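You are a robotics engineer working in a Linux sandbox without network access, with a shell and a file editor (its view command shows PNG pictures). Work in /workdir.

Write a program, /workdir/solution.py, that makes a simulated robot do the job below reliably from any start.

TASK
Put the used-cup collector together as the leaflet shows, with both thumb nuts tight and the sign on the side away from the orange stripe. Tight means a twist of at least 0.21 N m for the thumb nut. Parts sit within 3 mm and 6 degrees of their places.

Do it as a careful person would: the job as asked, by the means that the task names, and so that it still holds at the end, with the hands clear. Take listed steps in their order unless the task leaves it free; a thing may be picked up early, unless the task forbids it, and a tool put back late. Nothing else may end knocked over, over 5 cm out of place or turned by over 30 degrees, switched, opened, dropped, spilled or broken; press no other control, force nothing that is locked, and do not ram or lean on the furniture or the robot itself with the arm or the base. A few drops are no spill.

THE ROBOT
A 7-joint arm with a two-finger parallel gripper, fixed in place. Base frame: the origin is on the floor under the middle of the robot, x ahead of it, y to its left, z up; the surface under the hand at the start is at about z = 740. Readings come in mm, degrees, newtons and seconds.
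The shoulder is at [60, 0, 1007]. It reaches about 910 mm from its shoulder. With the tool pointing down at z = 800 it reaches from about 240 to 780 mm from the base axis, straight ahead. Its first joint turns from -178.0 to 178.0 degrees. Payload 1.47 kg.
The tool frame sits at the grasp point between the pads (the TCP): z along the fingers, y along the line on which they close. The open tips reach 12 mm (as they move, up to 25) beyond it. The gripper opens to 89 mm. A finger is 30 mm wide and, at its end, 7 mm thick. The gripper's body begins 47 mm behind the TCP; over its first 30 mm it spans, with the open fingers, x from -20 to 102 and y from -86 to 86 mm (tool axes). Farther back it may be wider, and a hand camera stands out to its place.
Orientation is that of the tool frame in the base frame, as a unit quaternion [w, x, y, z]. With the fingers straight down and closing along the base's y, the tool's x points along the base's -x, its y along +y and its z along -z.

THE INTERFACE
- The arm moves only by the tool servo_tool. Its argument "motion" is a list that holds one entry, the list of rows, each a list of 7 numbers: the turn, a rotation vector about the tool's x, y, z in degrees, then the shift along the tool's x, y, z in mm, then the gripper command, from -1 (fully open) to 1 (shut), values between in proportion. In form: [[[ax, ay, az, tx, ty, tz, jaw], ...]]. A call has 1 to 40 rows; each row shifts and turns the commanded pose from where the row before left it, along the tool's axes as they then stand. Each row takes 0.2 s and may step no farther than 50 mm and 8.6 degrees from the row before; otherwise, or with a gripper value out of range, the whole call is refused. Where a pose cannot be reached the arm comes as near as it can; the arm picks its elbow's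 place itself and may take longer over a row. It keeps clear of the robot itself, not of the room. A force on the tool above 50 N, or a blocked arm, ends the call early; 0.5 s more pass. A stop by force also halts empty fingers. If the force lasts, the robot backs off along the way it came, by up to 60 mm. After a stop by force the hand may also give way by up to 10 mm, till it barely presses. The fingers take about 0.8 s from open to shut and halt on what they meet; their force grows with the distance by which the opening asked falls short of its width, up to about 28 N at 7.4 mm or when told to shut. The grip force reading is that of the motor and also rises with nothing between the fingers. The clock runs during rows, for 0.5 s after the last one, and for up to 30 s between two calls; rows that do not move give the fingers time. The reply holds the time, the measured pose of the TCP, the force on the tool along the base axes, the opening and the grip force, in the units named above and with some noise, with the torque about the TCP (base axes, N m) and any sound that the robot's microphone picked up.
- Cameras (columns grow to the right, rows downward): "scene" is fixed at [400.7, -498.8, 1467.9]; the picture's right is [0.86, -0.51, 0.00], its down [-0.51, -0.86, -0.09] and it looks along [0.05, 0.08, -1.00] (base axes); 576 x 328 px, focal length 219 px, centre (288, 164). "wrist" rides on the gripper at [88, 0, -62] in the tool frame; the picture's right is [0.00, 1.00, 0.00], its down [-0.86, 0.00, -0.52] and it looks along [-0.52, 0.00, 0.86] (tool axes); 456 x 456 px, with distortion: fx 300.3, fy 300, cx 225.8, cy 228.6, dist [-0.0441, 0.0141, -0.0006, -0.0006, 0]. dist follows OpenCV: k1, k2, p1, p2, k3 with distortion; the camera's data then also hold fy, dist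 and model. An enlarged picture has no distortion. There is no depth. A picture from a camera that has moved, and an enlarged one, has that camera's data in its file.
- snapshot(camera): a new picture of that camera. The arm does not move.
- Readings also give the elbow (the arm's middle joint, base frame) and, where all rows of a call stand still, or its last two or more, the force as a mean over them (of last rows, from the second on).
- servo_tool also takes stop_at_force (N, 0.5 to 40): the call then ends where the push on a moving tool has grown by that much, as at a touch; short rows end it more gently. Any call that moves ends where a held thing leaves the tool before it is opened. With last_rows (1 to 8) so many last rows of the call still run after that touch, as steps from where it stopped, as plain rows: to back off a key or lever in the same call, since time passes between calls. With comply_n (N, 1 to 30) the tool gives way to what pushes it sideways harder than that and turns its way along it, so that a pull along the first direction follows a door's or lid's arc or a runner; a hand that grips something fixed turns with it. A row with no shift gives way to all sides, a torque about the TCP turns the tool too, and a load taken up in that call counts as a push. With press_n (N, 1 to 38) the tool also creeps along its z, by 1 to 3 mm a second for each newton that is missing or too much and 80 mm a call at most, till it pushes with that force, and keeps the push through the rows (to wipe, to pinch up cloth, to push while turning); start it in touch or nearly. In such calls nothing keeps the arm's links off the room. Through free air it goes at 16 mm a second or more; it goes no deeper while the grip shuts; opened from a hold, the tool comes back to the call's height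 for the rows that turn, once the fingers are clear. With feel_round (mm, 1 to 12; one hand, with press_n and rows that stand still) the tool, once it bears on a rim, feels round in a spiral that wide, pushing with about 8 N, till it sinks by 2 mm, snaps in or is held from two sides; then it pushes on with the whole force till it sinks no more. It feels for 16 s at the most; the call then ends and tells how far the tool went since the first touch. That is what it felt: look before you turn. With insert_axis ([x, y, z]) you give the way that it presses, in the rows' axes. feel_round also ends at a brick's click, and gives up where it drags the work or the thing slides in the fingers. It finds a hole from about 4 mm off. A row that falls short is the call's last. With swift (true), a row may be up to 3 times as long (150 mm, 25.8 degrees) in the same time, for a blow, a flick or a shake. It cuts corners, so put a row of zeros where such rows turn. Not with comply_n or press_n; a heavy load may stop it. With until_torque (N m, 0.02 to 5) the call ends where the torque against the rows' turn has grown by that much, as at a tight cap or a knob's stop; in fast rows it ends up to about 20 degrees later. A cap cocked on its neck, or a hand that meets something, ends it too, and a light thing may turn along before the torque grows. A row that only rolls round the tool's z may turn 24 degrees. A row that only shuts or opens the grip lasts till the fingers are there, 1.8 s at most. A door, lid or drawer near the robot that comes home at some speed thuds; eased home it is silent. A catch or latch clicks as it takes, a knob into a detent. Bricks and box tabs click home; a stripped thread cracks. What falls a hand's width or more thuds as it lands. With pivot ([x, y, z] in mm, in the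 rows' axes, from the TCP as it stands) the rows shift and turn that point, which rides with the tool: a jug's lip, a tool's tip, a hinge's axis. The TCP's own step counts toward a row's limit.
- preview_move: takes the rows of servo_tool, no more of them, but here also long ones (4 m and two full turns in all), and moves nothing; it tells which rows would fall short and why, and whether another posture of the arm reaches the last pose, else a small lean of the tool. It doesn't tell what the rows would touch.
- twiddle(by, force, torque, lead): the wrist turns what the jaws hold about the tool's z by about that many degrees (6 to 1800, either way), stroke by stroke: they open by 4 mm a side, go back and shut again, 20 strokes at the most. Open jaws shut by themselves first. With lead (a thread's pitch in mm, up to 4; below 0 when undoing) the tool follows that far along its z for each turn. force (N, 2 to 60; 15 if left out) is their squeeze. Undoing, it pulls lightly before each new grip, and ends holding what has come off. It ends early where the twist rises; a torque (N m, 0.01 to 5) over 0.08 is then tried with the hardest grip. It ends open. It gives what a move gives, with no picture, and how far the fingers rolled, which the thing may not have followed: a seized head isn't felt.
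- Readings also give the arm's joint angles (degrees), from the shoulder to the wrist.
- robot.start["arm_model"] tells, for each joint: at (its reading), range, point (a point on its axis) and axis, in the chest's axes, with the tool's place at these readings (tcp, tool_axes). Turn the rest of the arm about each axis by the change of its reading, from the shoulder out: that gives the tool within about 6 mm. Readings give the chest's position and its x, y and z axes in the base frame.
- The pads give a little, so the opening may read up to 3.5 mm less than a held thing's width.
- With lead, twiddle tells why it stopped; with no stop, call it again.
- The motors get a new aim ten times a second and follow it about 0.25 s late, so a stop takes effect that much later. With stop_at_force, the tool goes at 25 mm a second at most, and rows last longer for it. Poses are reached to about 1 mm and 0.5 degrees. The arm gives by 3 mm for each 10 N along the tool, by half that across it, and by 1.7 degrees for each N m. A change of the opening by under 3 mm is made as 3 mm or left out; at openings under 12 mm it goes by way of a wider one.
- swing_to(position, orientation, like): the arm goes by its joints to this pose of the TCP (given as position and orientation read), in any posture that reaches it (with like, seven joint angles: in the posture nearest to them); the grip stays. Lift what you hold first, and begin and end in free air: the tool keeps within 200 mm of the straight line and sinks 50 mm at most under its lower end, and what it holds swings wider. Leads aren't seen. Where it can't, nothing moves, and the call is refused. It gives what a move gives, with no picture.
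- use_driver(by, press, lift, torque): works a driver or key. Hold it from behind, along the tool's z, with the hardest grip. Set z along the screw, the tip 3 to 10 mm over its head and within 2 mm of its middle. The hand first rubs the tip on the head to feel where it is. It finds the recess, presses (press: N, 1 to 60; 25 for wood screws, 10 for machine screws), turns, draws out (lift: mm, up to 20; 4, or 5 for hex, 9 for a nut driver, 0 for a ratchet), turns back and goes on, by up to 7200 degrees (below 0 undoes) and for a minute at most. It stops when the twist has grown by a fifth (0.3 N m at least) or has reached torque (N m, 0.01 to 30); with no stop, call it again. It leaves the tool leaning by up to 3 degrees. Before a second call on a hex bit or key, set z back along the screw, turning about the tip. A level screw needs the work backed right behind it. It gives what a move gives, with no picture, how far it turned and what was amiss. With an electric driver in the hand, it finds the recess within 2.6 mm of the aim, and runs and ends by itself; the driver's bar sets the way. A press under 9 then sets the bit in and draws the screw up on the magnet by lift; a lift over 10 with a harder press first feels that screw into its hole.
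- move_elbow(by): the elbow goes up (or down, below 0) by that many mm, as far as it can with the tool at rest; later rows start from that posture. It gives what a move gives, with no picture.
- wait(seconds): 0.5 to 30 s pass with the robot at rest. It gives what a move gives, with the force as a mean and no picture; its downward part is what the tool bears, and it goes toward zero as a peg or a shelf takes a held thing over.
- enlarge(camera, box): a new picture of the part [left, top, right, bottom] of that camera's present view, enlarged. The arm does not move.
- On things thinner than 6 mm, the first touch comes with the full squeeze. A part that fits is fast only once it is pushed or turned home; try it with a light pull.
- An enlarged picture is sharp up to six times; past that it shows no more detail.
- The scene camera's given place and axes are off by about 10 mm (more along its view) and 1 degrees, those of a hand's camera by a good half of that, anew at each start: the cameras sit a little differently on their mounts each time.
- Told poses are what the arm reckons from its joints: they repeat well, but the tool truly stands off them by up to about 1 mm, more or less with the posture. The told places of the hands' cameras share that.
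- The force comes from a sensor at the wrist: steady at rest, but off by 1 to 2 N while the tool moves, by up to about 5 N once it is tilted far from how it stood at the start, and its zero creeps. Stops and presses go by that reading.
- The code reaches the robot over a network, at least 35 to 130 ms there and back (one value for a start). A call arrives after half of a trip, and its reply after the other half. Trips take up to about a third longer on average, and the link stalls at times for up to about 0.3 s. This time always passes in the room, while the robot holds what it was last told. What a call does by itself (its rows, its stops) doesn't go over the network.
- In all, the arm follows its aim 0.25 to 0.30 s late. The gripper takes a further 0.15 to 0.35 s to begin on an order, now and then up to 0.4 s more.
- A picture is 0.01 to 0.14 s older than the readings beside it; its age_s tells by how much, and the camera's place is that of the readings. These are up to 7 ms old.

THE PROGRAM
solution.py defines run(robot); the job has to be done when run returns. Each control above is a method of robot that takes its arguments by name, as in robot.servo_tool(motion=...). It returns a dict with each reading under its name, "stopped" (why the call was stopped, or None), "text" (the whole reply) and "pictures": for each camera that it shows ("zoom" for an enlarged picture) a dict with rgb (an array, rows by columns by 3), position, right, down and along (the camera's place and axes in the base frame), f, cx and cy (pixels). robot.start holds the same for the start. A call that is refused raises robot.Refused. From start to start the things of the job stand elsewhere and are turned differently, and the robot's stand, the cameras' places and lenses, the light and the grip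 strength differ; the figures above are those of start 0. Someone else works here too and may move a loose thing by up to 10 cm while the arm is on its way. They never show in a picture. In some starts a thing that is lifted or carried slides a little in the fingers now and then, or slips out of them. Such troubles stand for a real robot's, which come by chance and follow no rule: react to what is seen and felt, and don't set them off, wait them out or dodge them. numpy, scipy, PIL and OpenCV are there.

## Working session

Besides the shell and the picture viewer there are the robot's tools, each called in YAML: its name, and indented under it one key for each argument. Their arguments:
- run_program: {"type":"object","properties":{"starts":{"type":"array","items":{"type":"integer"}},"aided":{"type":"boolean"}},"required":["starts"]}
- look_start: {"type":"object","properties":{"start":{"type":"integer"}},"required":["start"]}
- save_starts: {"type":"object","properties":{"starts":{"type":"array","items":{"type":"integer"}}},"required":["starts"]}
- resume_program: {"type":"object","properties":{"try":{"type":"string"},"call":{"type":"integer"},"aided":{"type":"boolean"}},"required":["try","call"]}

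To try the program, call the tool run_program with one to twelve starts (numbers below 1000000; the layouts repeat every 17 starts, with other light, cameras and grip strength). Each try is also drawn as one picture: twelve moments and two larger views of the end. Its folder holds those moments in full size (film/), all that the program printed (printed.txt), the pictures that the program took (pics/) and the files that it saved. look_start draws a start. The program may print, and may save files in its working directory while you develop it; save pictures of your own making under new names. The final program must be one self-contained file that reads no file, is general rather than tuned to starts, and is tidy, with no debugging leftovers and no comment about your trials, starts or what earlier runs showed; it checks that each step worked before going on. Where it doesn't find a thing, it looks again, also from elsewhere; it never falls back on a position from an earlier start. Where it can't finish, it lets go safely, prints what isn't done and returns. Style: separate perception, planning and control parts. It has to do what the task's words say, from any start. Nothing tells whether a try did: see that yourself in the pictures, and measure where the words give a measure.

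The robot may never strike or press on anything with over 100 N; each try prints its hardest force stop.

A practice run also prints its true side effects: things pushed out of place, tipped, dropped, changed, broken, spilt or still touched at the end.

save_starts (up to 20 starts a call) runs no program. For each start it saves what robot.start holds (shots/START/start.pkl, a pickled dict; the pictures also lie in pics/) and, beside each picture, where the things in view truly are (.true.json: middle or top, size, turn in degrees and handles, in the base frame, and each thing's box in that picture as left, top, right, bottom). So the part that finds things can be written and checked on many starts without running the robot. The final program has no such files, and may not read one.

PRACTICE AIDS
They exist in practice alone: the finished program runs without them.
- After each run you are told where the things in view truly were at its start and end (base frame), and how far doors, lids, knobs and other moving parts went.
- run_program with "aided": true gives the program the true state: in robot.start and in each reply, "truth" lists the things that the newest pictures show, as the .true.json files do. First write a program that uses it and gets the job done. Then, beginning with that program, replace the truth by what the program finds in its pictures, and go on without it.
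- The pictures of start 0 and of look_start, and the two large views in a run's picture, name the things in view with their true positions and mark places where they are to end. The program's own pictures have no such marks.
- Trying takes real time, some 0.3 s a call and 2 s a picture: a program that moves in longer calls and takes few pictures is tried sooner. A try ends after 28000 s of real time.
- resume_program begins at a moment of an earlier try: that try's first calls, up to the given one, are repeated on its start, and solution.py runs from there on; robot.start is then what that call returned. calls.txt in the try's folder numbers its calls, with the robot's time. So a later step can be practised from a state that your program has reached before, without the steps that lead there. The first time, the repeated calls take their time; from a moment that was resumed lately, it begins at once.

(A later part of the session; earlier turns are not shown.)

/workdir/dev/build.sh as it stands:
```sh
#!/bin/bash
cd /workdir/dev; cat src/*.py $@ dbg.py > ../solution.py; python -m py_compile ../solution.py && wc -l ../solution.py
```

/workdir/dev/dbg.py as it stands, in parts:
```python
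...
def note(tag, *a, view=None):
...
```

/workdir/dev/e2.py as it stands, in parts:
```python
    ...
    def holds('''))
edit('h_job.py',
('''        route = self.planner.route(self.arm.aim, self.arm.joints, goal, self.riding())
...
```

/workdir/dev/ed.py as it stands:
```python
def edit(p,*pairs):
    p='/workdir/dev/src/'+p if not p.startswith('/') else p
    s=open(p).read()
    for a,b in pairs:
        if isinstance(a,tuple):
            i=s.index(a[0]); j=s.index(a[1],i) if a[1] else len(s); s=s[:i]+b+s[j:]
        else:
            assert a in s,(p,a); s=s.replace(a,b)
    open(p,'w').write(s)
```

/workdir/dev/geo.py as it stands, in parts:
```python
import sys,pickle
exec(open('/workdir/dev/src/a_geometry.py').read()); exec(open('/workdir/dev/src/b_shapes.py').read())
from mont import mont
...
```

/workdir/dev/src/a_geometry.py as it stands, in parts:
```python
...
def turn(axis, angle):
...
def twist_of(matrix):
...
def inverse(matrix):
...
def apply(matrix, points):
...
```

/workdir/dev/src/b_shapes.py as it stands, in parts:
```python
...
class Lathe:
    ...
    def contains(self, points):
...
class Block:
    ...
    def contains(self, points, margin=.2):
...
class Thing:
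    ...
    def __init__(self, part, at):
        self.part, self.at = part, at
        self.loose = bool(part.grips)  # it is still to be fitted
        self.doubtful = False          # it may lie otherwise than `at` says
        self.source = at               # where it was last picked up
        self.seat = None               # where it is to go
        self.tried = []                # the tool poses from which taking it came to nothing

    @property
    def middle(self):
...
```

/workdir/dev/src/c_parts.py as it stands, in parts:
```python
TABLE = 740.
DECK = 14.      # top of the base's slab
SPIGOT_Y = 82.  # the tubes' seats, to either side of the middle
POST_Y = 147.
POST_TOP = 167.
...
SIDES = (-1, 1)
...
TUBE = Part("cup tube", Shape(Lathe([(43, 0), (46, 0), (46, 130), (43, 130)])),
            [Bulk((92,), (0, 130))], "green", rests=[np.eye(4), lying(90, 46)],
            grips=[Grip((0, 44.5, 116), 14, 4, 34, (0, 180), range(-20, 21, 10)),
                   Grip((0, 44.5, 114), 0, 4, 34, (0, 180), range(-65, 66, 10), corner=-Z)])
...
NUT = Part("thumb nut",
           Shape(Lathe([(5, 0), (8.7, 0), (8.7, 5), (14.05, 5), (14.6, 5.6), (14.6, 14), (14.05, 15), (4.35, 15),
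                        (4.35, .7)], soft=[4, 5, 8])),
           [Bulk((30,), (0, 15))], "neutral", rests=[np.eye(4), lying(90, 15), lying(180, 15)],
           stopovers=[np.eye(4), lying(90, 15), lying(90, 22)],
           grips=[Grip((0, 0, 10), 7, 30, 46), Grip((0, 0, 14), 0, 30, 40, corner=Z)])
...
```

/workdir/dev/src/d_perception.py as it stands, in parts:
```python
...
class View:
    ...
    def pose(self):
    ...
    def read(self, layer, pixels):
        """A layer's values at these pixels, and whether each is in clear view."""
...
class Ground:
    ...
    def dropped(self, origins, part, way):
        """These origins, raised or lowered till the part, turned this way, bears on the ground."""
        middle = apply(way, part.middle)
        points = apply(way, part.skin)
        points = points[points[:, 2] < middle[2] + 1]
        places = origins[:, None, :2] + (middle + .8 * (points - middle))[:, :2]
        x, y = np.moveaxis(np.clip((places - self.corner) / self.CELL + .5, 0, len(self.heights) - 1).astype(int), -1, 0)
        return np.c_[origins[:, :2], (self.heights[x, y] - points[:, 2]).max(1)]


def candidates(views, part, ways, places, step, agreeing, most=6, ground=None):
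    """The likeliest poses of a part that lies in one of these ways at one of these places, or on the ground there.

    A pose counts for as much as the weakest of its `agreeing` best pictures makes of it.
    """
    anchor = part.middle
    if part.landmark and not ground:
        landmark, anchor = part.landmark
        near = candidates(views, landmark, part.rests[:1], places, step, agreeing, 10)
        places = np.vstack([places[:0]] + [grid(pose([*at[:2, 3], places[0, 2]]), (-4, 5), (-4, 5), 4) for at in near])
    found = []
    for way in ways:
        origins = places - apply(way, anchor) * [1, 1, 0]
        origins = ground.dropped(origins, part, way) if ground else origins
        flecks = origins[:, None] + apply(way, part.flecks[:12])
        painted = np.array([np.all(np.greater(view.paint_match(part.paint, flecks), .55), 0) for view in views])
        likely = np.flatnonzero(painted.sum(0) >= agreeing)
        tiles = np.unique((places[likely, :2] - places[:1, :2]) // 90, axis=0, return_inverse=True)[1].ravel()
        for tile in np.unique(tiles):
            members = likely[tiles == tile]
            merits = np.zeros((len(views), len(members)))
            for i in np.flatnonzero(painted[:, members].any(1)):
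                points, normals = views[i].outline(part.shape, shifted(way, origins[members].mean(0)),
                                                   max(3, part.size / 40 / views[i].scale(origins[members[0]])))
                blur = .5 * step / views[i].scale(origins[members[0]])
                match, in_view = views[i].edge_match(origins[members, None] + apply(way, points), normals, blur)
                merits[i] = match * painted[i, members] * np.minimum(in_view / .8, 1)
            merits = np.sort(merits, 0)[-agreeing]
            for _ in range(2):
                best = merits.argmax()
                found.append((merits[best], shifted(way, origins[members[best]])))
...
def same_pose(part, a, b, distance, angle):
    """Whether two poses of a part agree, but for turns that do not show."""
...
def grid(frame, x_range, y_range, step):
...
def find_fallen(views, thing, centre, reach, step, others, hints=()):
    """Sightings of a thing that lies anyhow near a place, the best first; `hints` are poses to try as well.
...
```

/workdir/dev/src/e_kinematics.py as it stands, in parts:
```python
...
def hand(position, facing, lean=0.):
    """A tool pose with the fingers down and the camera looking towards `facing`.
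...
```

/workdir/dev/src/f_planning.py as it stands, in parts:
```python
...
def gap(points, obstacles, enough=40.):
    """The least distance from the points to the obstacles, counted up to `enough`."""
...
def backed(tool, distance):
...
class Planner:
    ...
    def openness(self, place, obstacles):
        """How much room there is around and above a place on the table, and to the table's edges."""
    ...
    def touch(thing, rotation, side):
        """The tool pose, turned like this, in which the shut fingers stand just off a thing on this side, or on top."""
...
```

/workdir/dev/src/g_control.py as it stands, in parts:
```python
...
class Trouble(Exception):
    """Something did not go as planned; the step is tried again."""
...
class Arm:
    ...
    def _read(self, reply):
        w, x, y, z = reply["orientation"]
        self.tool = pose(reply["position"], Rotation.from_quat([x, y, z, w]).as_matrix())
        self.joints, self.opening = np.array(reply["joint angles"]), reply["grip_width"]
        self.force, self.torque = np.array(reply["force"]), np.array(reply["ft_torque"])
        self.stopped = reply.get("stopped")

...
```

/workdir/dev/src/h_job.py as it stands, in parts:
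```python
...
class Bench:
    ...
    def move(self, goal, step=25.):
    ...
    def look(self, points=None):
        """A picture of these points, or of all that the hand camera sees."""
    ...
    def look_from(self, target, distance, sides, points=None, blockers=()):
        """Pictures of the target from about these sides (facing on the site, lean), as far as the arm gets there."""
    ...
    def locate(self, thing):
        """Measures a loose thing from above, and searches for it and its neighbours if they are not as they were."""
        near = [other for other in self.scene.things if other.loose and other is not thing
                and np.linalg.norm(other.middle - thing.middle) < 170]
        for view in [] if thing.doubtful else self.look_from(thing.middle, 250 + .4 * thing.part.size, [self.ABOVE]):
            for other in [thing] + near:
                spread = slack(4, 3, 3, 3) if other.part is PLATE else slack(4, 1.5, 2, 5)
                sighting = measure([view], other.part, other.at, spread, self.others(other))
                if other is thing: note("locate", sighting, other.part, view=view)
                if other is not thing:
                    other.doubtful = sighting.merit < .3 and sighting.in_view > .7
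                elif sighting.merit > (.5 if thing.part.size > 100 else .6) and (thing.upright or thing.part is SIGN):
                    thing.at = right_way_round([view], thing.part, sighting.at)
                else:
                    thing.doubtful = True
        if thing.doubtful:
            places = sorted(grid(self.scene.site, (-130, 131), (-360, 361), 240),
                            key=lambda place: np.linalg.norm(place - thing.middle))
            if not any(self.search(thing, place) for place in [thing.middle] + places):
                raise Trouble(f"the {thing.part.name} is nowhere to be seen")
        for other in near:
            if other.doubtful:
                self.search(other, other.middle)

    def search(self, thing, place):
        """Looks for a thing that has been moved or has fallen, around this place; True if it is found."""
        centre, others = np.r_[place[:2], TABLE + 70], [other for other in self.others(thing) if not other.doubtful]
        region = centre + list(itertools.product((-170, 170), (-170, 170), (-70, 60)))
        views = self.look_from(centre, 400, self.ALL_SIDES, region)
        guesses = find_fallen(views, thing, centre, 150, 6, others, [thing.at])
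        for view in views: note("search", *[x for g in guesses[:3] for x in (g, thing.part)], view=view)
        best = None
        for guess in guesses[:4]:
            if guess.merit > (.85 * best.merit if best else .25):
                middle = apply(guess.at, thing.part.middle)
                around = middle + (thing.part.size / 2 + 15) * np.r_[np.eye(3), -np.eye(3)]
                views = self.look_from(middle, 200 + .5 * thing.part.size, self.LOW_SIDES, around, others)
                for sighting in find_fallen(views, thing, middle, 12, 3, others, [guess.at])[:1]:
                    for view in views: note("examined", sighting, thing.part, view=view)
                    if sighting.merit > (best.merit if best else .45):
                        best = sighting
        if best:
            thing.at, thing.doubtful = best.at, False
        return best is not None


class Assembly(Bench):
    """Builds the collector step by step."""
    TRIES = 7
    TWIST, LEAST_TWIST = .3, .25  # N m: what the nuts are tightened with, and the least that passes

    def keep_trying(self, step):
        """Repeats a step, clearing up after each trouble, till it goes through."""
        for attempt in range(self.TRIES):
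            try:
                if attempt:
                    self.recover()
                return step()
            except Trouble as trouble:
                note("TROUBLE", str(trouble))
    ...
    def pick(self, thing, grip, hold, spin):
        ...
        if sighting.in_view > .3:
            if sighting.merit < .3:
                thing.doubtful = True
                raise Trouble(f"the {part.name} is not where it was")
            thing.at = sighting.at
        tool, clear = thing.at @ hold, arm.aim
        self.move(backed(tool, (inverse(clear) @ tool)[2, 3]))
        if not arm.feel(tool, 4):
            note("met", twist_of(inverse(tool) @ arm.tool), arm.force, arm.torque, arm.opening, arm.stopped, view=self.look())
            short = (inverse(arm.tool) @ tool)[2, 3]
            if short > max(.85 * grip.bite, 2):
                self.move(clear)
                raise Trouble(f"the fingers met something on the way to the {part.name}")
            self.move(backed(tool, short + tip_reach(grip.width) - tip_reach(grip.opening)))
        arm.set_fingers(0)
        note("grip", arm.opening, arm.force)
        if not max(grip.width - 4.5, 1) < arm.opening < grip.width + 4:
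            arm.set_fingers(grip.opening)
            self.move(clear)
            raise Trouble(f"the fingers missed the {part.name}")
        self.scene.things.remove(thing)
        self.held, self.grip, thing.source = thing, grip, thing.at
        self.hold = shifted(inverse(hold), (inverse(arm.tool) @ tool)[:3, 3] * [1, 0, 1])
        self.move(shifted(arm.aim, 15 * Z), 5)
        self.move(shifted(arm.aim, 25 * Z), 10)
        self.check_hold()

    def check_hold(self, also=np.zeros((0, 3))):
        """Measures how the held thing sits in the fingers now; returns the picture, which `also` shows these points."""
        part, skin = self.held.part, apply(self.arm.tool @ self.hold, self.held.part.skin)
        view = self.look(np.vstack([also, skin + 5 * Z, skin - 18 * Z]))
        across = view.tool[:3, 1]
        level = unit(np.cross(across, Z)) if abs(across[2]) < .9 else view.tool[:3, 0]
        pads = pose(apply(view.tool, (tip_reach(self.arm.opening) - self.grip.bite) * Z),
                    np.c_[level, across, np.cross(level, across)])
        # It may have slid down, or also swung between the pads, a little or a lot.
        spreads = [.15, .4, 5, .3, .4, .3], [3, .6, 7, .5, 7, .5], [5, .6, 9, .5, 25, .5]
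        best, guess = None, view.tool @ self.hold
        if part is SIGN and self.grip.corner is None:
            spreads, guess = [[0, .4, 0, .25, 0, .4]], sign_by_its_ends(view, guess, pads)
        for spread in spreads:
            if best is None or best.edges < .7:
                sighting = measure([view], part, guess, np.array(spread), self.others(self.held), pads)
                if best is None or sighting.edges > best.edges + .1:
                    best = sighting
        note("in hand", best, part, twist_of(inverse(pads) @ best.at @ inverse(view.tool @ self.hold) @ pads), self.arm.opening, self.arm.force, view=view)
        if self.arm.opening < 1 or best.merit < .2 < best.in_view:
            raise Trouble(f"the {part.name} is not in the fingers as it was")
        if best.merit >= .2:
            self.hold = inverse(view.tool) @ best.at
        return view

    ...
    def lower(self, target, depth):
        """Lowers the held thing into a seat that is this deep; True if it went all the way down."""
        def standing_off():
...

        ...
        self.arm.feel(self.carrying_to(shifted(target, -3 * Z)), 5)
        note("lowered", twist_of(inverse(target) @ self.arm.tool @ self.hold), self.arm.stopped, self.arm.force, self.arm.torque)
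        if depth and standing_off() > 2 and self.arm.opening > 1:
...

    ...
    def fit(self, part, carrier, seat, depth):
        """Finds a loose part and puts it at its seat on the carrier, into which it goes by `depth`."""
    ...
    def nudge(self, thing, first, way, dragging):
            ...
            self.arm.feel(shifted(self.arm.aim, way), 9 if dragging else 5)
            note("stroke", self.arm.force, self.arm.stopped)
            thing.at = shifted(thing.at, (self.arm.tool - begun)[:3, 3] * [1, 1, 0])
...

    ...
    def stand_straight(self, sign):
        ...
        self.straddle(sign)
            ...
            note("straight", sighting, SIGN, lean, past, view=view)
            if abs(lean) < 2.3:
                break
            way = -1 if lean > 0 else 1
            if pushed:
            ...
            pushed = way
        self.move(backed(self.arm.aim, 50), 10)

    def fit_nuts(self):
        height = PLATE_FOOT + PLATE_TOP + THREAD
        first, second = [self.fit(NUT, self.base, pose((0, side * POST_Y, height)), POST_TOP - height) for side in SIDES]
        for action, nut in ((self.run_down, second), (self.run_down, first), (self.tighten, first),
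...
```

```bash
cd /workdir/dev; for s in 149 151; do echo == $s; grep -A60 "dropped: sign" ../runs/041_start$s/notes.txt | grep -v "still there\|collector" | head -9 | cut -c1-190; done; echo; grep -A6 "dropped: thumb" ../runs/041_start146/notes.txt | grep -v "still there\|collector" | cut -c1-170 | head -30;  grep -A6 "dropped: sign" ../runs/041_start147/notes.txt | grep -v "still there\|collector" | cut -c1-170 | head
```

```text
== 149
202/808 dropped: sign [  5.25  -0.07 351.62]
204/830 search: sign m0.35 e0.70 v1.00 at[ 73.9 -19.6 154. ] tilt14.2 m0.00 e0.00 v0.00 at[ 5.2  0.  -0. ] tilt2.7
208/842 examined: sign m0.31 e0.53 v1.00 at[ 70.   19.  162.2] tilt22.5
211/858 search: sign m0.42 e0.42 v0.93 at[69.9 -7.3 31. ] tilt90.5 m0.37 e0.37 v0.94 at[ 70.6  33.6 133. ] tilt93.8 m0.29 e0.33 v0.70 at[ 89.8  63.3 130.7] tilt101.9
215/870 examined: sign m0.48 e0.57 v0.71 at[ 67.1  -5.6 179.6] tilt91.7
218/877 stroke: [-0.4 -0.1  0.3] None
219/880 pushed: sign False [49.66 49.34  0.  ] [48.64 47.36  0.2 ] None
220/898 search: sign m0.55 e0.67 v0.57 at[ 77.1 -28.6  29.6] tilt89.7 m0.47 e0.64 v0.58 at[ 77.2 -16.5  29.5] tilt89.7 m0.36 e0.39 v0.85 at[61.6 71.4 50.1] tilt95.3
224/912 examined: sign m0.18 e0.20 v0.85 at[60.4 81.2 26.9] tilt90.0
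== 151
175/680 dropped: sign [ 39.17  -0.15 318.05]
177/702 search: sign m0.28 e0.56 v0.98 at[ 61.8   0.3 151.6] tilt5.9 m0.00 e0.00 v0.00 at[37.8 -0.2 -0.1] tilt1.5
181/714 examined: sign m0.18 e0.36 v0.85 at[ 52.1   2.7 151. ] tilt2.5
184/730 search: sign m0.26 e0.40 v1.00 at[ 76.9  20.4 189. ] tilt90.0 m0.22 e0.39 v0.95 at[ 56.1  55.3 119.5] tilt78.6 m0.21 e0.32 v0.96 at[ 71.1 -24.2 144.5] tilt10.8
188/742 examined: sign m0.20 e0.40 v0.94 at[ 76.5  21.6 191.3] tilt89.1
191/758 search: sign m0.19 e0.38 v0.66 at[ 46.9  -0.1 146. ] tilt11.3 m0.16 e0.36 v0.77 at[ 50.7   3.7 160.1] tilt10.2 m0.03 e0.21 v0.20 at[37.8 -0.2 -0.1] tilt1.5
195/774 search: sign m0.00 e0.00 v0.00 at[37.8 -0.2 -0.1] tilt1.5
207/822 search: sign m0.00 e0.10 v0.05 at[37.8 -0.2 -0.1] tilt1.5
211/838 search: sign m0.00 e0.00 v0.00 at[37.8 -0.2 -0.1] tilt1.5

113/397 dropped: thumb nut [ -85.8  -226.16  153.75]
115/419 search: thumb nut m0.43 e0.52 v0.88 at[ -90.6 -223.6   21.6] tilt152.3 m0.43 e0.48 v1.00 at[-163.9 -358.2   16.4] tilt27.1 m0.37 e0.37 v1.00 at[-155.2 -355.    26
119/427 examined: thumb nut m0.23 e0.25 v0.95 at[ -77.8 -226.6   18.3] tilt91.2
121/439 examined: thumb nut m0.22 e0.36 v0.99 at[-165.9 -357.1   11. ] tilt1.2
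124/451 examined: thumb nut m0.24 e0.36 v0.99 at[-166.1 -357.4   11.3] tilt1.6
127/464 examined: thumb nut m0.28 e0.28 v1.00 at[-162.1 -353.7   16.9] tilt23.1
--
181/686 dropped: thumb nut [-99.17 308.36  56.7 ]
183/696 locate: thumb nut m0.80 e0.80 v1.00 at[-165.3 -357.1    0.2] tilt0.4
184/701 before grasp: thumb nut m0.57 e0.57 v1.00 at[-164.8 -357.3    0.2] tilt0.2 [  0.     0.    27.77   0.   180.     0.  ]
185/704 grip: 29.70 [-0.2 -0.2 -0.9]
186/708 in hand: thumb nut m0.67 e0.67 v0.67 at[-165.3 -357.5   39.8] tilt0.2 [-0.16 -0.23  0.01 -0.12  0.15 -0.  ] 29.70 [-0.1 -0.3 -1.3]
187/715 TROUBLE: emulated
188/718 dropped: thumb nut [ -34.74 -216.36  163.17]
190/740 search: thumb nut m0.47 e0.51 v0.95 at[ -90.1 -223.4   23.4] tilt148.8 m0.21 e0.48 v0.91 at[ -85.4 -235.6   13.8] tilt50.4 m0.16 e0.16 v0.97 at[   0.2 -148.2  151
194/748 examined: thumb nut m0.37 e0.39 v1.00 at[ -94.7 -209.2    8.2] tilt33.3
196/764 search: thumb nut m0.36 e0.42 v0.89 at[-102.9 -235.6   13. ] tilt59.0 m0.32 e0.40 v0.87 at[ -78.1 -215.5   12.6] tilt64.2 m0.29 e0.40 v0.90 at[ -91.  -224.5   22.
200/777 examined: thumb nut m0.17 e0.26 v0.77 at[ -81.6 -225.9   -3.1] tilt6.6
203/792 examined: thumb nut m0.19 e0.23 v0.94 at[ -73.4 -220.1   20.9] tilt134.9
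312/1177 dropped: sign [ 37.13  -1.07 319.3 ]
314/1199 search: sign m0.89 e0.89 v0.97 at[ 36.9   1.2 150.5] tilt0.3 m0.59 e0.59 v0.98 at[ 36.7  31.6 195.9] tilt90.7 m0.53 e0.57 v0.98 at[ 55.2  -5.9 157.4] tilt9.8
318/1211 examined: sign m0.92 e0.92 v1.00 at[ 36.6   1.1 150.1] tilt0.2
321/1216 before grasp: sign m0.92 e0.92 v1.00 at[ 36.7   1.5 149.6] tilt0.0 [   0.      0.    104.65  127.28 -127.28   -0.  ]
322/1219 grip: 4.00 [ 0.3 -1.4  2.1]
323/1223 in hand: sign m0.91 e0.91 v0.52 at[ 36.4   0.5 189.7] tilt0.6 [ 0.   -0.09  0.5  -0.04  0.6  -0.13] 4.00 [ 0.1 -1.4  2.2]
```

```bash
cd /workdir/dev; R=../runs/041_start; python mont.py /tmp/m.png 4 1 ${R}149/n204.png ${R}149/n208.png ${R}149/n220.png ${R}151/n177.png ${R}146/n113.png ${R}146/n115.png ${R}146/n116.png ${R}146/n127.png;  sed -n '/^113\//,/^182\//p' ${R}146/notes.txt | grep -v "still there\|collector" | cut -c1-170 | sed -n '6,40p'
```

```text
127/464 examined: thumb nut m0.28 e0.28 v1.00 at[-162.1 -353.7   16.9] tilt23.1
130/481 search: thumb nut m0.34 e0.50 v0.77 at[ -85.1 -220.4   -2.1] tilt1.2 m0.33 e0.46 v0.89 at[ -92.  -224.6   22.8] tilt146.9 m0.29 e0.41 v0.84 at[ -76.2 -215.8   13.
134/495 examined: thumb nut m0.21 e0.21 v1.00 at[ -81.8 -224.7   14.9] tilt90.3
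137/509 examined: thumb nut m0.21 e0.22 v0.95 at[-103.5 -218.3   20.4] tilt91.6
140/523 examined: thumb nut m0.20 e0.25 v0.81 at[ -81.2 -216.5    1.5] tilt30.7
143/540 search: thumb nut m0.58 e0.58 v1.00 at[-152.6 -481.6    1.6] tilt3.3 m0.55 e0.58 v1.00 at[-166.6 -358.8   15.8] tilt18.9 m0.30 e0.48 v0.80 at[ -84.8 -226.7   -1.3
147/554 examined: thumb nut m0.25 e0.27 v1.00 at[-149.9 -478.7   17.4] tilt121.4
150/567 examined: thumb nut m0.20 e0.34 v0.99 at[-166.  -357.2   10.9] tilt0.9
153/581 examined: thumb nut m0.25 e0.25 v1.00 at[ -85.7 -230.3   14.8] tilt89.1
156/598 search: thumb nut m0.80 e0.85 v0.97 at[ 115.4 -291.9   -2.4] tilt0.6 m0.23 e0.46 v0.78 at[ -85.8 -226.5    1.5] tilt2.6 m0.13 e0.13 v0.92 at[   1.  -148.2  155.8]
160/612 examined: thumb nut m0.66 e0.66 v1.00 at[ 115.  -292.5   15.9] tilt179.3
163/612 stopover: thumb nut [ -85.26  310.65   15.17   -0.2  -179.91   -0.02]
164/617 before grasp: thumb nut m0.51 e0.51 v1.00 at[ 114.5 -292.5   14.3] tilt179.8 [ -4.43   0.   -14.62   0.    40.     0.  ]
165/620 grip: 29.70 [-0.2  0.3 -1.6]
166/624 in hand: thumb nut m0.49 e0.49 v0.87 at[ 113.9 -292.6   54.1] tilt179.6 [ 0.1  -0.13 -0.16 -0.64 -0.45 -0.01] 29.70 [ 0.   0.1 -1.8]
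167/635 in hand: thumb nut m0.61 e0.61 v0.87 at[-85.4 310.6  39.9] tilt179.8 [ 0.07 -0.08 -0.49 -0.12 -0.38 -0.01] 29.70 [ 0.  -0.3 -1.6]
168/637 lowered: [  -0.35    0.92    0.78   -0.08   -0.34 -165.04] stopped in row 7: the force on the tool  [-0.1 -0.2 -1.1] [-0.14 -0.13  0.04]
169/655 search: thumb nut m0.80 e0.81 v1.00 at[-83.8 315.    1.6] tilt20.0
173/667 examined: thumb nut m0.62 e0.62 v1.00 at[-84.7 310.5  15.9] tilt178.9
176/667 stopover: thumb nut [-92.75 310.66  22.19   0.11  90.09  -0.09]
177/672 before grasp: thumb nut m0.54 e0.54 v1.00 at[-84.9 310.8  15.2] tilt179.8 [-13.95   0.   -11.38   0.    60.     0.  ]
178/675 grip: 29.70 [-0.5 -0.2 -1.6]
179/679 in hand: thumb nut m0.61 e0.61 v0.87 at[-84.7 310.7  54.5] tilt179.5 [ 0.01 -0.2  -0.91 -0.19 -0.18 -0.01] 29.70 [-0.4 -0.2 -2.1]
180/683 TROUBLE: the arm was stopped on its way (stopped in row 38: the held thing left the tool; the commanded pose is now the measured one)
181/686 dropped: thumb nut [-99.17 308.36  56.7 ]
```

View /tmp/m.png

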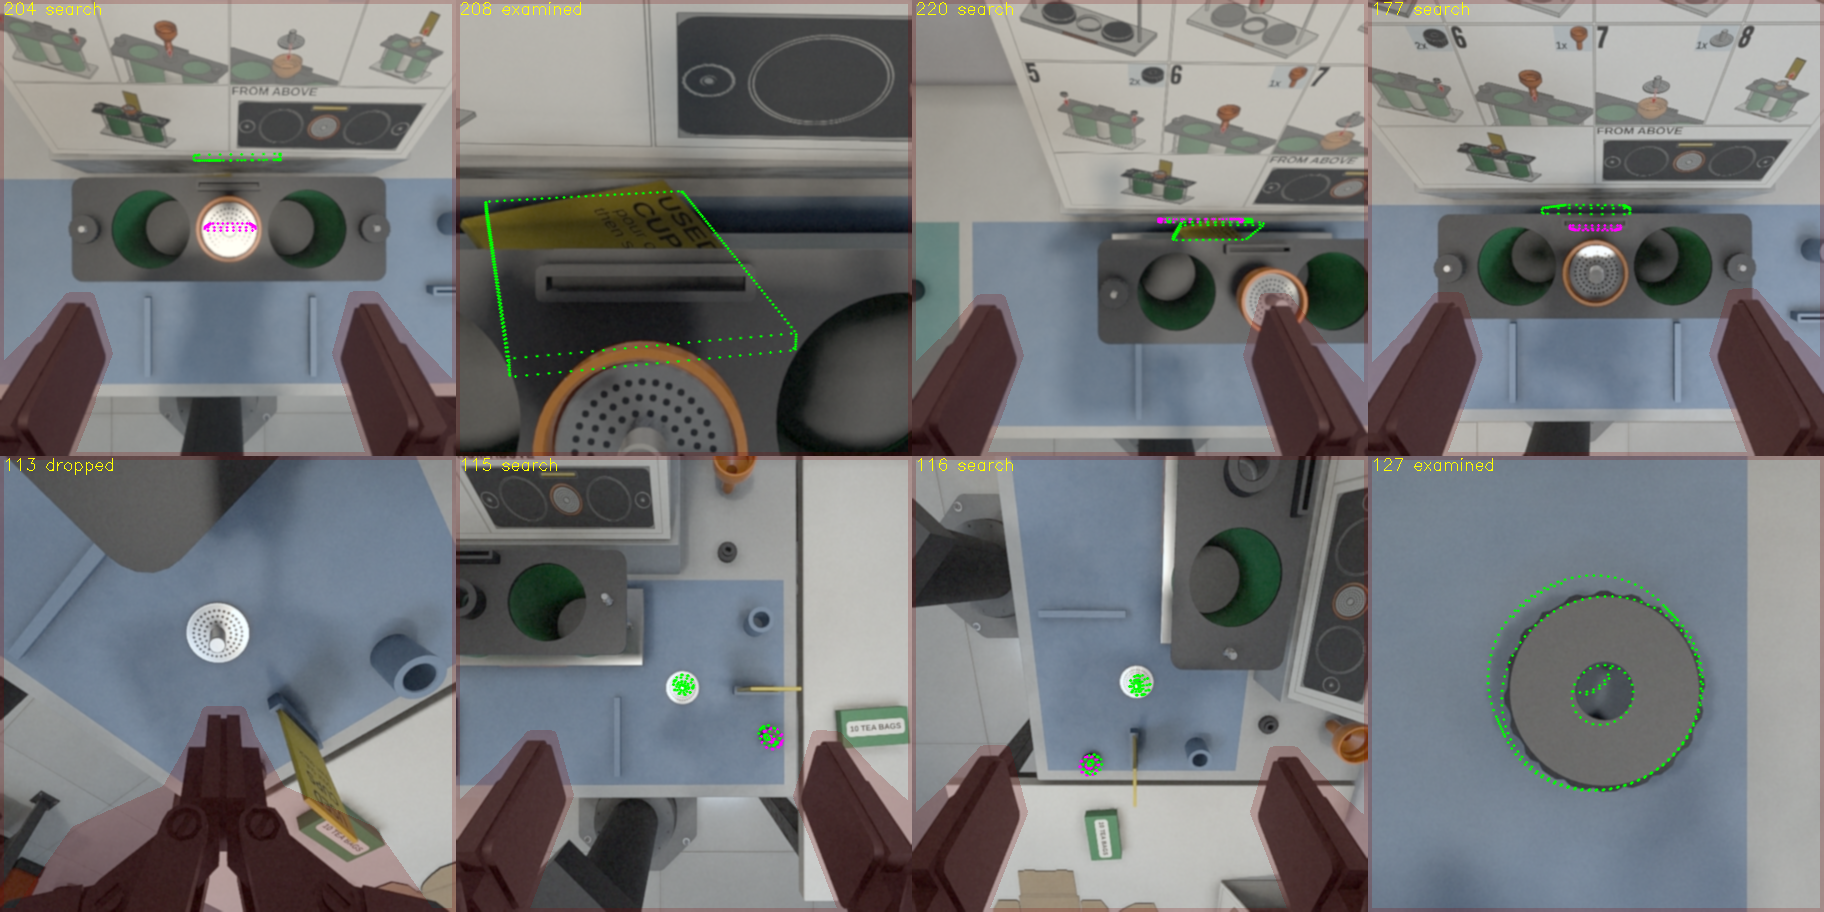

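```bash
cd /workdir/dev; cat > e1.py <<'E'
from ed import edit
edit('h_job.py',
('''            if not any(self.search(thing, place) for place in [thing.middle] + places):
''','''            if not self.search(thing, [thing.middle] + places):
'''),
('''                self.search(other, other.middle)
''','''                self.search(other, [other.middle])
'''),
('''    def search(self, thing, place):
        """Looks for a thing that has been moved or has fallen, around this place; True if it is found."""
''','''    def search(self, thing, places):
        """Looks for a thing that has been moved or has fallen, around these places in turn; True if it is found."""
        def worth(sighting):
            """A find counts for less where it came to nothing before."""
            return sighting.merit * .85 ** sum(same_pose(thing.part, sighting.at, at, 15, 181) for at in thing.finds)

        found = []
        for place in places:
            found += self.look_around(thing, place)
            if any(worth(sighting) > .57 for sighting in found):
                break
        if found:
            thing.at, thing.doubtful = max(found, key=worth).at, False
            thing.finds.append(thing.at)
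        return bool(found)

    def look_around(self, thing, place):
        """What looks like the thing around this place, also on a closer look."""
'''),
(('''        best = None
        for guess in guesses[:4]:''','class Assembly(Bench):'),'''        found = []
        for guess in guesses[:4]:
            if guess.merit > max([.25] + [.85 * sighting.merit for sighting in found]):
                middle = apply(guess.at, thing.part.middle)
                around = middle + (thing.part.size / 2 + 15) * np.r_[np.eye(3), -np.eye(3)]
                views = self.look_from(middle, 200 + .5 * thing.part.size, self.LOW_SIDES, around, others)
                closer = find_fallen(views, thing, middle, 12, 3, others, [guess.at])[:1]
                for view in views: note("examined", *[x for g in closer for x in (g, thing.part)], view=view)
                found += [sighting for sighting in closer if sighting.merit > .45]
        return found


'''),
('''        self.held, self.grip, thing.source = thing, grip, thing.at
''','''        self.held, self.grip, thing.source, thing.finds = thing, grip, thing.at, []
'''))
edit('b_shapes.py',('''        self.tried = []                # the tool poses from which taking it came to nothing
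''','''        self.tried = []                # the tool poses from which taking it came to nothing
        self.finds = []                # where searches have found it since it was last in the fingers
'''))
E
python e1.py; ./build.sh; cd ..; grep -h "examined" runs/03[5-7]*/notes.txt runs/041*/notes.txt | awk '{for(i=1;i<=NF;i++) if($i ~ /^m[01]\./){print substr($i,2,3); break}}' | sort | uniq -c | tr '\n' ' '
```

```text
2129 ../solution.py
      3 0.0      25 0.1      44 0.2      37 0.3      60 0.4      14 0.5      15 0.6      27 0.7      96 0.8      22 0.9 
```

```bash
cd /workdir/dev; cat > final.py <<'E'
import glob,re,ast,subprocess
s=''.join(open(f).read() for f in sorted(glob.glob('/workdir/dev/src/*.py')))
s=''.join(l for l in s.splitlines(True) if not re.search(r'\bnote\(',l))
s=s.rstrip()+'\n'
ast.parse(s); open('/workdir/dev/final_solution.py','w').write(s)
print(len(s.splitlines()),'lines; long:',[(i+1,len(l)) for i,l in enumerate(s.splitlines()) if len(l)>120])
t=ast.parse(s)
names=[n.id for n in ast.walk(t) if isinstance(n,ast.Name) and isinstance(n.ctx,ast.Load)]+[n.attr for n in ast.walk(t) if isinstance(n,ast.Attribute) and isinstance(n.ctx,ast.Load)]
defs={n.name for n in ast.walk(t) if isinstance(n,(ast.FunctionDef,ast.ClassDef))}|{n.id for n in ast.walk(t) if isinstance(n,ast.Name) and isinstance(n.ctx,ast.Store)}|{n.attr for n in ast.walk(t) if isinstance(n,ast.Attribute) and isinstance(n.ctx,ast.Store)}|{(a.asname or a.name) for n in ast.walk(t) if isinstance(n,(ast.Import,ast.ImportFrom)) for a in n.names}
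print('unused:',sorted(d for d in defs if d not in names))
for f in ast.walk(t):
    if isinstance(f,ast.FunctionDef):
        st={n.id for n in ast.walk(f) if isinstance(n,ast.Name) and isinstance(n.ctx,ast.Store)}|{a.arg for a in f.args.args}; ld={n.id for n in ast.walk(f) if isinstance(n,ast.Name) and isinstance(n.ctx,ast.Load)}
        if st-ld-{'_','self'}: print(f.name,st-ld-{'_','self'})
print([ (i+1,l) for i,l in enumerate(s.splitlines()) if l!=l.rstrip()], re.findall(r'\n{4,}.*',s))
E
python final.py; sed -n 1,124p src/b_shapes.py
```

```text
2023 lines; long: [(288, 122), (672, 121), (877, 122), (1006, 123), (1185, 121), (1261, 121), (1307, 123), (1339, 125), (1343, 128), (1552, 121), (1600, 124), (1968, 121), (1986, 123)]
unused: ['_', '__init__', 'run', 'torque']
edges {'eye'}
[] []
# ============================================================================
# Parts
# ============================================================================

def _line(a, b, spacing):
    count = np.linalg.norm(b - a) / spacing
    count = int(np.clip(max(count, min(4 * count, 8)), 1, 120))  # short edges get more than their share
    steps = (np.arange(count)[:, None] + .5) / count
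    return a + steps * (b - a), np.tile(unit(b - a), (count, 1))


class Lathe:
    """A body turned about an upright axis, from its closed (radius, height) profile."""
    CELL = .1

    def __init__(self, profile, at=(0, 0), soft=()):
        self.profile, self.at, self.soft = np.array(profile, float), np.r_[at, 0.], soft
        self.low = self.profile.min(0) - 1
        cells = np.round((self.profile - self.low) / self.CELL).astype(np.int32)
        cells[self.profile[:, 0] == 0, 0] = 0
        self.section = np.zeros(cells.max(0)[::-1] + 10, np.uint8)
        cv2.fillPoly(self.section, [cells], 1)
        self.section = cv2.erode(self.section, np.ones((5, 5), np.uint8)) > 0

    def contains(self, points):
        p = points - self.at
        column = (np.hypot(p[..., 0], p[..., 1]) - self.low[0]) / self.CELL
        row = (p[..., 2] - self.low[1]) / self.CELL
        rows, columns = self.section.shape
        return self.section[np.clip(row, 0, rows - 1).astype(int), np.clip(column, 0, columns - 1).astype(int)]

    def edges(self, eye, spacing):
        """Its sharp rims, and its flanks and soft rims where they outline it for the eye."""
        eye = eye - self.at
        steps = np.roll(self.profile, -1, 0) - self.profile
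        for i, (r, z) in enumerate(self.profile):
            if r == 0:
                continue
            a = np.linspace(0, 2 * np.pi, int(np.clip(2 * np.pi * r / spacing, 10, 200)), endpoint=False)
            if i in self.soft:
                sight = np.c_[np.full(len(a), z - eye[2]), eye[0] * np.cos(a) + eye[1] * np.sin(a) - r]
                a = a[(sight @ steps[i - 1]) * (sight @ steps[i]) < 0]
            yield (self.at + np.c_[r * np.cos(a), r * np.sin(a), np.full(len(a), z)],
                   np.c_[-np.sin(a), np.cos(a), 0 * a])
            widening, rise = steps[i]
            if rise > 1.6:
                cosine = (r + (eye[2] - z) * widening / rise) / max(np.hypot(*eye[:2]), 1e-6)
                for side in (-1, 1) if abs(cosine) < .95 else ():
                    a = np.arctan2(eye[1], eye[0]) + side * np.arccos(cosine)
                    out = np.array([np.cos(a), np.sin(a), 0])
                    foot = self.at + r * out + z * Z
                    yield _line(foot, foot + widening * out + rise * Z, spacing)


class Block:
    """A box whose upright corners may be rounded."""

    def __init__(self, size, heights, at=(0, 0), corner=0.):
        self.half = np.r_[size, heights[1] - heights[0]] / 2
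        self.middle, self.corner = np.r_[at, np.mean(heights)], corner

    def contains(self, points, margin=.2):
        out = np.abs(points - self.middle) - (self.half - margin)
        rounded = np.hypot(*np.moveaxis(np.maximum(out[..., :2] + self.corner, 0), -1, 0))
        return (rounded <= self.corner) & (out[..., 2] < 0)

    def edges(self, eye, spacing):
        for along in range(2 if self.corner else 3):
            reach = np.eye(3)[along] * (self.half[along] - self.corner)
            for signs in itertools.product((-1, 1), repeat=2):
                middle = self.middle + np.insert(signs, along, 0) * self.half
                yield _line(middle - reach, middle + reach, spacing)


class Hole:
    """A piece that is cut out of the others."""

    def __init__(self, piece):
        self.piece, self.edges = piece, piece.edges

    def contains(self, points):
        return np.any([self.piece.contains(points + shift) for shift in .5 * np.r_[np.eye(3), -np.eye(3)]], 0)


class Placed:
    """A shape at a pose, as a piece of a larger one."""

    def __init__(self, shape, at):
        self.shape, self.at, self.back = shape, at, inverse(at)

    def contains(self, points):
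        return self.shape.contains(apply(self.back, points))

    def edges(self, eye, spacing):
        points, ways = self.shape.edges(apply(self.back, eye), spacing)
        yield apply(self.at, points), ways @ self.at[:3, :3].T


class Shape:
    """Pieces joined to one rigid body."""

    def __init__(self, *pieces):
        self.pieces = pieces

    def contains(self, points):
        inside = np.zeros(points.shape[:-1], bool)
        for piece in self.pieces:
            if isinstance(piece, Hole):
                inside[inside] = ~piece.contains(points[inside])
            else:
                inside |= piece.contains(points)
        return inside

    def edges(self, eye, spacing):
        lines = [line for piece in self.pieces for line in piece.edges(eye, spacing)]
        return np.vstack([points for points, _ in lines]), np.vstack([ways for _, ways in lines])

    def hides(self, points, eye, depth=150):
        steps = np.r_[np.arange(.6, 12, .8), np.arange(12, depth, 2.)]
        return self.contains(points[:, None] + unit(eye - points)[:, None] * steps[:, None]).any(1)


def disc(radius, low, high, at=(0, 0)):
    return Lathe([(0, low), (radius, low), (radius, high), (0, high)], at)
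```

```bash
cd /workdir/dev; awk 'length>120{print FILENAME":"FNR": "$0}' src/*.py | grep -v "note("; for d in ../runs/03[5-7]* ../runs/041*; do grep straight $d/notes.txt | awk '{printf "%s ", $(NF-4)} END{if(NR) print ""}'; done | tr '\n' '|'; grep -h straight ../runs/041*/notes.txt | head -3
```

```text
src/b_shapes.py:191:         self.flecks = tried[(painted or shape).contains(tried)][:40] if paint else tried[:0]  # points that show its paint
src/d_perception.py:260:         x, y = np.moveaxis(np.clip((places - self.corner) / self.CELL + .5, 0, len(self.heights) - 1).astype(int), -1, 0)
src/d_perception.py:465:     tried = np.array(list(itertools.product(range(-3, 4), [0], np.arange(-25, 25, .5), [0], np.arange(-12, 12, .2), [0])))
src/f_planning.py:56:         """How bad it is if a part falls from these places: the worse the higher, and by an edge, the leaflet or a tube."""
src/f_planning.py:235:         heights = [ends[1, 2]] + [TABLE + h for h in (40, 60, 95, 135, 170, 205, 250) if abs(TABLE + h - ends[1, 2]) > 8]
src/f_planning.py:311:         return gap(np.array([[*place[:2], TABLE + z] for z in (5, 50, 110)]), obstacles, min(x + 240, 470 - abs(y), 130))
src/f_planning.py:357:             room, length = max(((self.openness(thing.middle + d * way, obstacles) - .1 * d, d) for d in lengths if d > 20),
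src/f_planning.py:389:             tool = self.touch(thing, turn(turn(Z, bearing) @ X, tilt) @ hand(0 * Z, facing)[:3, :3], Z if dragging else -way)
src/f_planning.py:393:                 merit = .3 * openness + 3 * (min(rooms) + len(rooms)) - .2 * tilt + 12 * abs(tool[:3, 1] @ way) * (not dragging)
src/h_job.py:108:             good = [(view, sighting.at) for view, sighting in sightings if sighting.edges > .5 and sighting.in_view > .7]
src/h_job.py:159:                 guesses += candidates(views, whole, ways, grid(pose(middle * [1, 1, 0]), (-120, 121), (-120, 121), 6), 6, 2)
src/h_job.py:549:         first, second = [self.fit(NUT, self.base, pose((0, side * POST_Y, height)), POST_TOP - height) for side in SIDES]
src/h_job.py:567:             ("the cup tubes", lambda: [self.fit(TUBE, self.base, pose((0, side * SPIGOT_Y, DECK)), 12) for side in SIDES]),
0.19 |0.07 -0.5 -0.38 0.61 |0.61 |0.3 -0.4 |-0.73 -0.27 -0.56 |0.34 -0.03 -0.25 |-0.47 -0.91 -0.21 -0.91 -0.43 |0.23 -0.13 |-3.21 1.14 |1.04 |-3.93 0.70 |3.95 -1.08 |1.33 |-3.85 0.65 |-3.75 3.91 -1.24 |-3.79 3.91 -1.47 |3.71 -4.02 3.71 -4.02 -3.02 1.20 |1.24 |4.00 -3.76 4.02 0.12 |3.91 -0.96 |0.82 |-1.34 |-3.90 1.16 |-3.75 1.10 |3.08 0.17 |330/1242 straight: sign m0.90 e0.90 v0.88 at[ 45.   -0.3 149.8] tilt1.2 0.82 {-1: 1.2, 1: 1.2}
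185/741 straight: sign m0.87 e0.87 v0.87 at[ 44.6  -1.1 149.8] tilt1.7 -1.34 {-1: 1.2, 1: 1.2}
161/620 straight: sign m0.86 e0.86 v0.74 at[ 45.6  -0.2 149.3] tilt3.9 -3.90 {-1: 1.2, 1: 1.2}
```

```bash
cd /workdir/dev; cat > e1.py <<'E'
from ed import edit
edit('b_shapes.py',('''        self.flecks = tried[(painted or shape).contains(tried)][:40] if paint else tried[:0]  # points that show its paint
''','''        self.flecks = tried[(painted or shape).contains(tried)][:40] if paint else None  # points that show its paint
'''))
edit('d_perception.py',('''        x, y = np.moveaxis(np.clip((places - self.corner) / self.CELL + .5, 0, len(self.heights) - 1).astype(int), -1, 0)
''','''        cells = np.clip((places - self.corner) / self.CELL + .5, 0, len(self.heights) - 1).astype(int)
'''),('''(self.heights[x, y] - points[:, 2])''','''(self.heights[cells[..., 0], cells[..., 1]] - points[:, 2])'''),
('''    tried = np.array(list(itertools.product(range(-3, 4), [0], np.arange(-25, 25, .5), [0], np.arange(-12, 12, .2), [0])))
''','''    slides, swings = np.arange(-25, 25, .5), np.arange(-12, 12, .2)
    tried = np.array(list(itertools.product(range(-3, 4), [0], slides, [0], swings, [0])))
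'''))
edit('f_planning.py',('"""How bad it is if a part falls from these places: the worse the higher, and by an edge, the leaflet or a tube."""',
 '"""How bad a fall from these places is: worse from high up, and near an edge, the leaflet or a tube."""'),
('''        heights = [ends[1, 2]] + [TABLE + h for h in (40, 60, 95, 135, 170, 205, 250) if abs(TABLE + h - ends[1, 2]) > 8]
''','''        levels = TABLE + np.array([40, 60, 95, 135, 170, 205, 250])
        heights = [ends[1, 2], *levels[np.abs(levels - ends[1, 2]) > 8]]
'''),
('''        return gap(np.array([[*place[:2], TABLE + z] for z in (5, 50, 110)]), obstacles, min(x + 240, 470 - abs(y), 130))
''','''        column = np.array([[*place[:2], TABLE + z] for z in (5, 50, 110)])
        return gap(column, obstacles, min(x + 240, 470 - abs(y), 130))
'''),
('''            room, length = max(((self.openness(thing.middle + d * way, obstacles) - .1 * d, d) for d in lengths if d > 20),
                               default=(0, 0))
''','''            rooms = [(self.openness(thing.middle + d * way, obstacles) - .1 * d, d) for d in lengths if d > 20]
            room, length = max(rooms, default=(0, 0))
'''),
('''            tool = self.touch(thing, turn(turn(Z, bearing) @ X, tilt) @ hand(0 * Z, facing)[:3, :3], Z if dragging else -way)
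''','''            rotation = turn(turn(Z, bearing) @ X, tilt) @ hand((0, 0, 0), facing)[:3, :3]
            tool = self.touch(thing, rotation, Z if dragging else -way)
'''),
('''                merit = .3 * openness + 3 * (min(rooms) + len(rooms)) - .2 * tilt + 12 * abs(tool[:3, 1] @ way) * (not dragging)
''','''                flat_on = 0 if dragging else abs(tool[:3, 1] @ way)
                merit = .3 * openness + 3 * (min(rooms) + len(rooms)) - .2 * tilt + 12 * flat_on
'''))
edit('h_job.py',('''            good = [(view, sighting.at) for view, sighting in sightings if sighting.edges > .5 and sighting.in_view > .7]
''','''            good = [(view, seen.at) for view, seen in sightings if seen.edges > .5 and seen.in_view > .7]
'''),
('''                guesses += candidates(views, whole, ways, grid(pose(middle * [1, 1, 0]), (-120, 121), (-120, 121), 6), 6, 2)
''','''                places = grid(pose(middle * [1, 1, 0]), (-120, 121), (-120, 121), 6)
                guesses += candidates(views, whole, ways, places, 6, 2)
'''),
('''        first, second = [self.fit(NUT, self.base, pose((0, side * POST_Y, height)), POST_TOP - height) for side in SIDES]
''','''        seats = [pose((0, side * POST_Y, height)) for side in SIDES]
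        first, second = [self.fit(NUT, self.base, seat, POST_TOP - height) for seat in seats]
'''),
('''            ("the cup tubes", lambda: [self.fit(TUBE, self.base, pose((0, side * SPIGOT_Y, DECK)), 12) for side in SIDES]),
''','''            ("the cup tubes", self.fit_tubes),
'''),
('''    def fit_nuts(self):
''','''    def fit_tubes(self):
        for side in SIDES:
            self.fit(TUBE, self.base, pose((0, side * SPIGOT_Y, DECK)), 12)

    def fit_nuts(self):
'''),
('''            if abs(lean) < 2.3:
                break
''','''            if abs(lean) < self.MOST_LEAN:
                break
'''),
('''        self.move(backed(self.arm.aim, 50), 10)

''','''        self.move(backed(self.arm.aim, 50), 10)
        if abs(lean) >= self.MOST_LEAN:
            raise Trouble("the sign does not stay upright")

'''),
('''    TWIST, LEAST_TWIST = .3, .25  # N m: what the nuts are tightened with, and the least that passes
''','''    TWIST, LEAST_TWIST = .3, .25  # N m: what the nuts are tightened with, and the least that passes
    MOST_LEAN = 2.3               # of the sign in its slot
'''),
('''        note("lowered", twist_of(inverse(target) @ self.arm.tool @ self.hold), self.arm.stopped, self.arm.force, self.arm.torque)''','''        note("lowered", twist_of(inverse(target) @ self.arm.tool @ self.hold), self.arm.stopped)'''),
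(', arm.force, arm.torque, arm.opening',', arm.opening'),('note("grip", arm.opening, arm.force)','note("grip", arm.opening)'),(', self.arm.opening, self.arm.force, view',', self.arm.opening, view'),('note("stroke", self.arm.force, ','note("stroke", '))
edit('g_control.py',('''        self.force, self.torque = np.array(reply["force"]), np.array(reply["ft_torque"])
''',''))
E
python e1.py; grep -n "\.force\|\.torque\|flecks" src/*.py | cut -c1-140; python final.py; ./build.sh
```

```text
src/b_shapes.py:191:        self.flecks = tried[(painted or shape).contains(tried)][:40] if paint else None  # points that show its paint
src/d_perception.py:181:            seen.append((edges.max(), view.paint_match(part.paint, apply(at, part.flecks))[0],
src/d_perception.py:278:        flecks = origins[:, None] + apply(way, part.flecks[:12])
src/d_perception.py:279:        painted = np.array([np.all(np.greater(view.paint_match(part.paint, flecks), .55), 0) for view in views])
src/d_perception.py:373:            paints = [(view, *view.paint_match(part.paint, apply(guess, part.flecks))) for view in views]
src/h_job.py:89:                    self.camera.set_balance(view, apply(sighting.at, BASE.flecks))
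2036 lines; long: []
unused: ['_', '__init__', 'run']
edges {'eye'}
[] []
2142 ../solution.py
```

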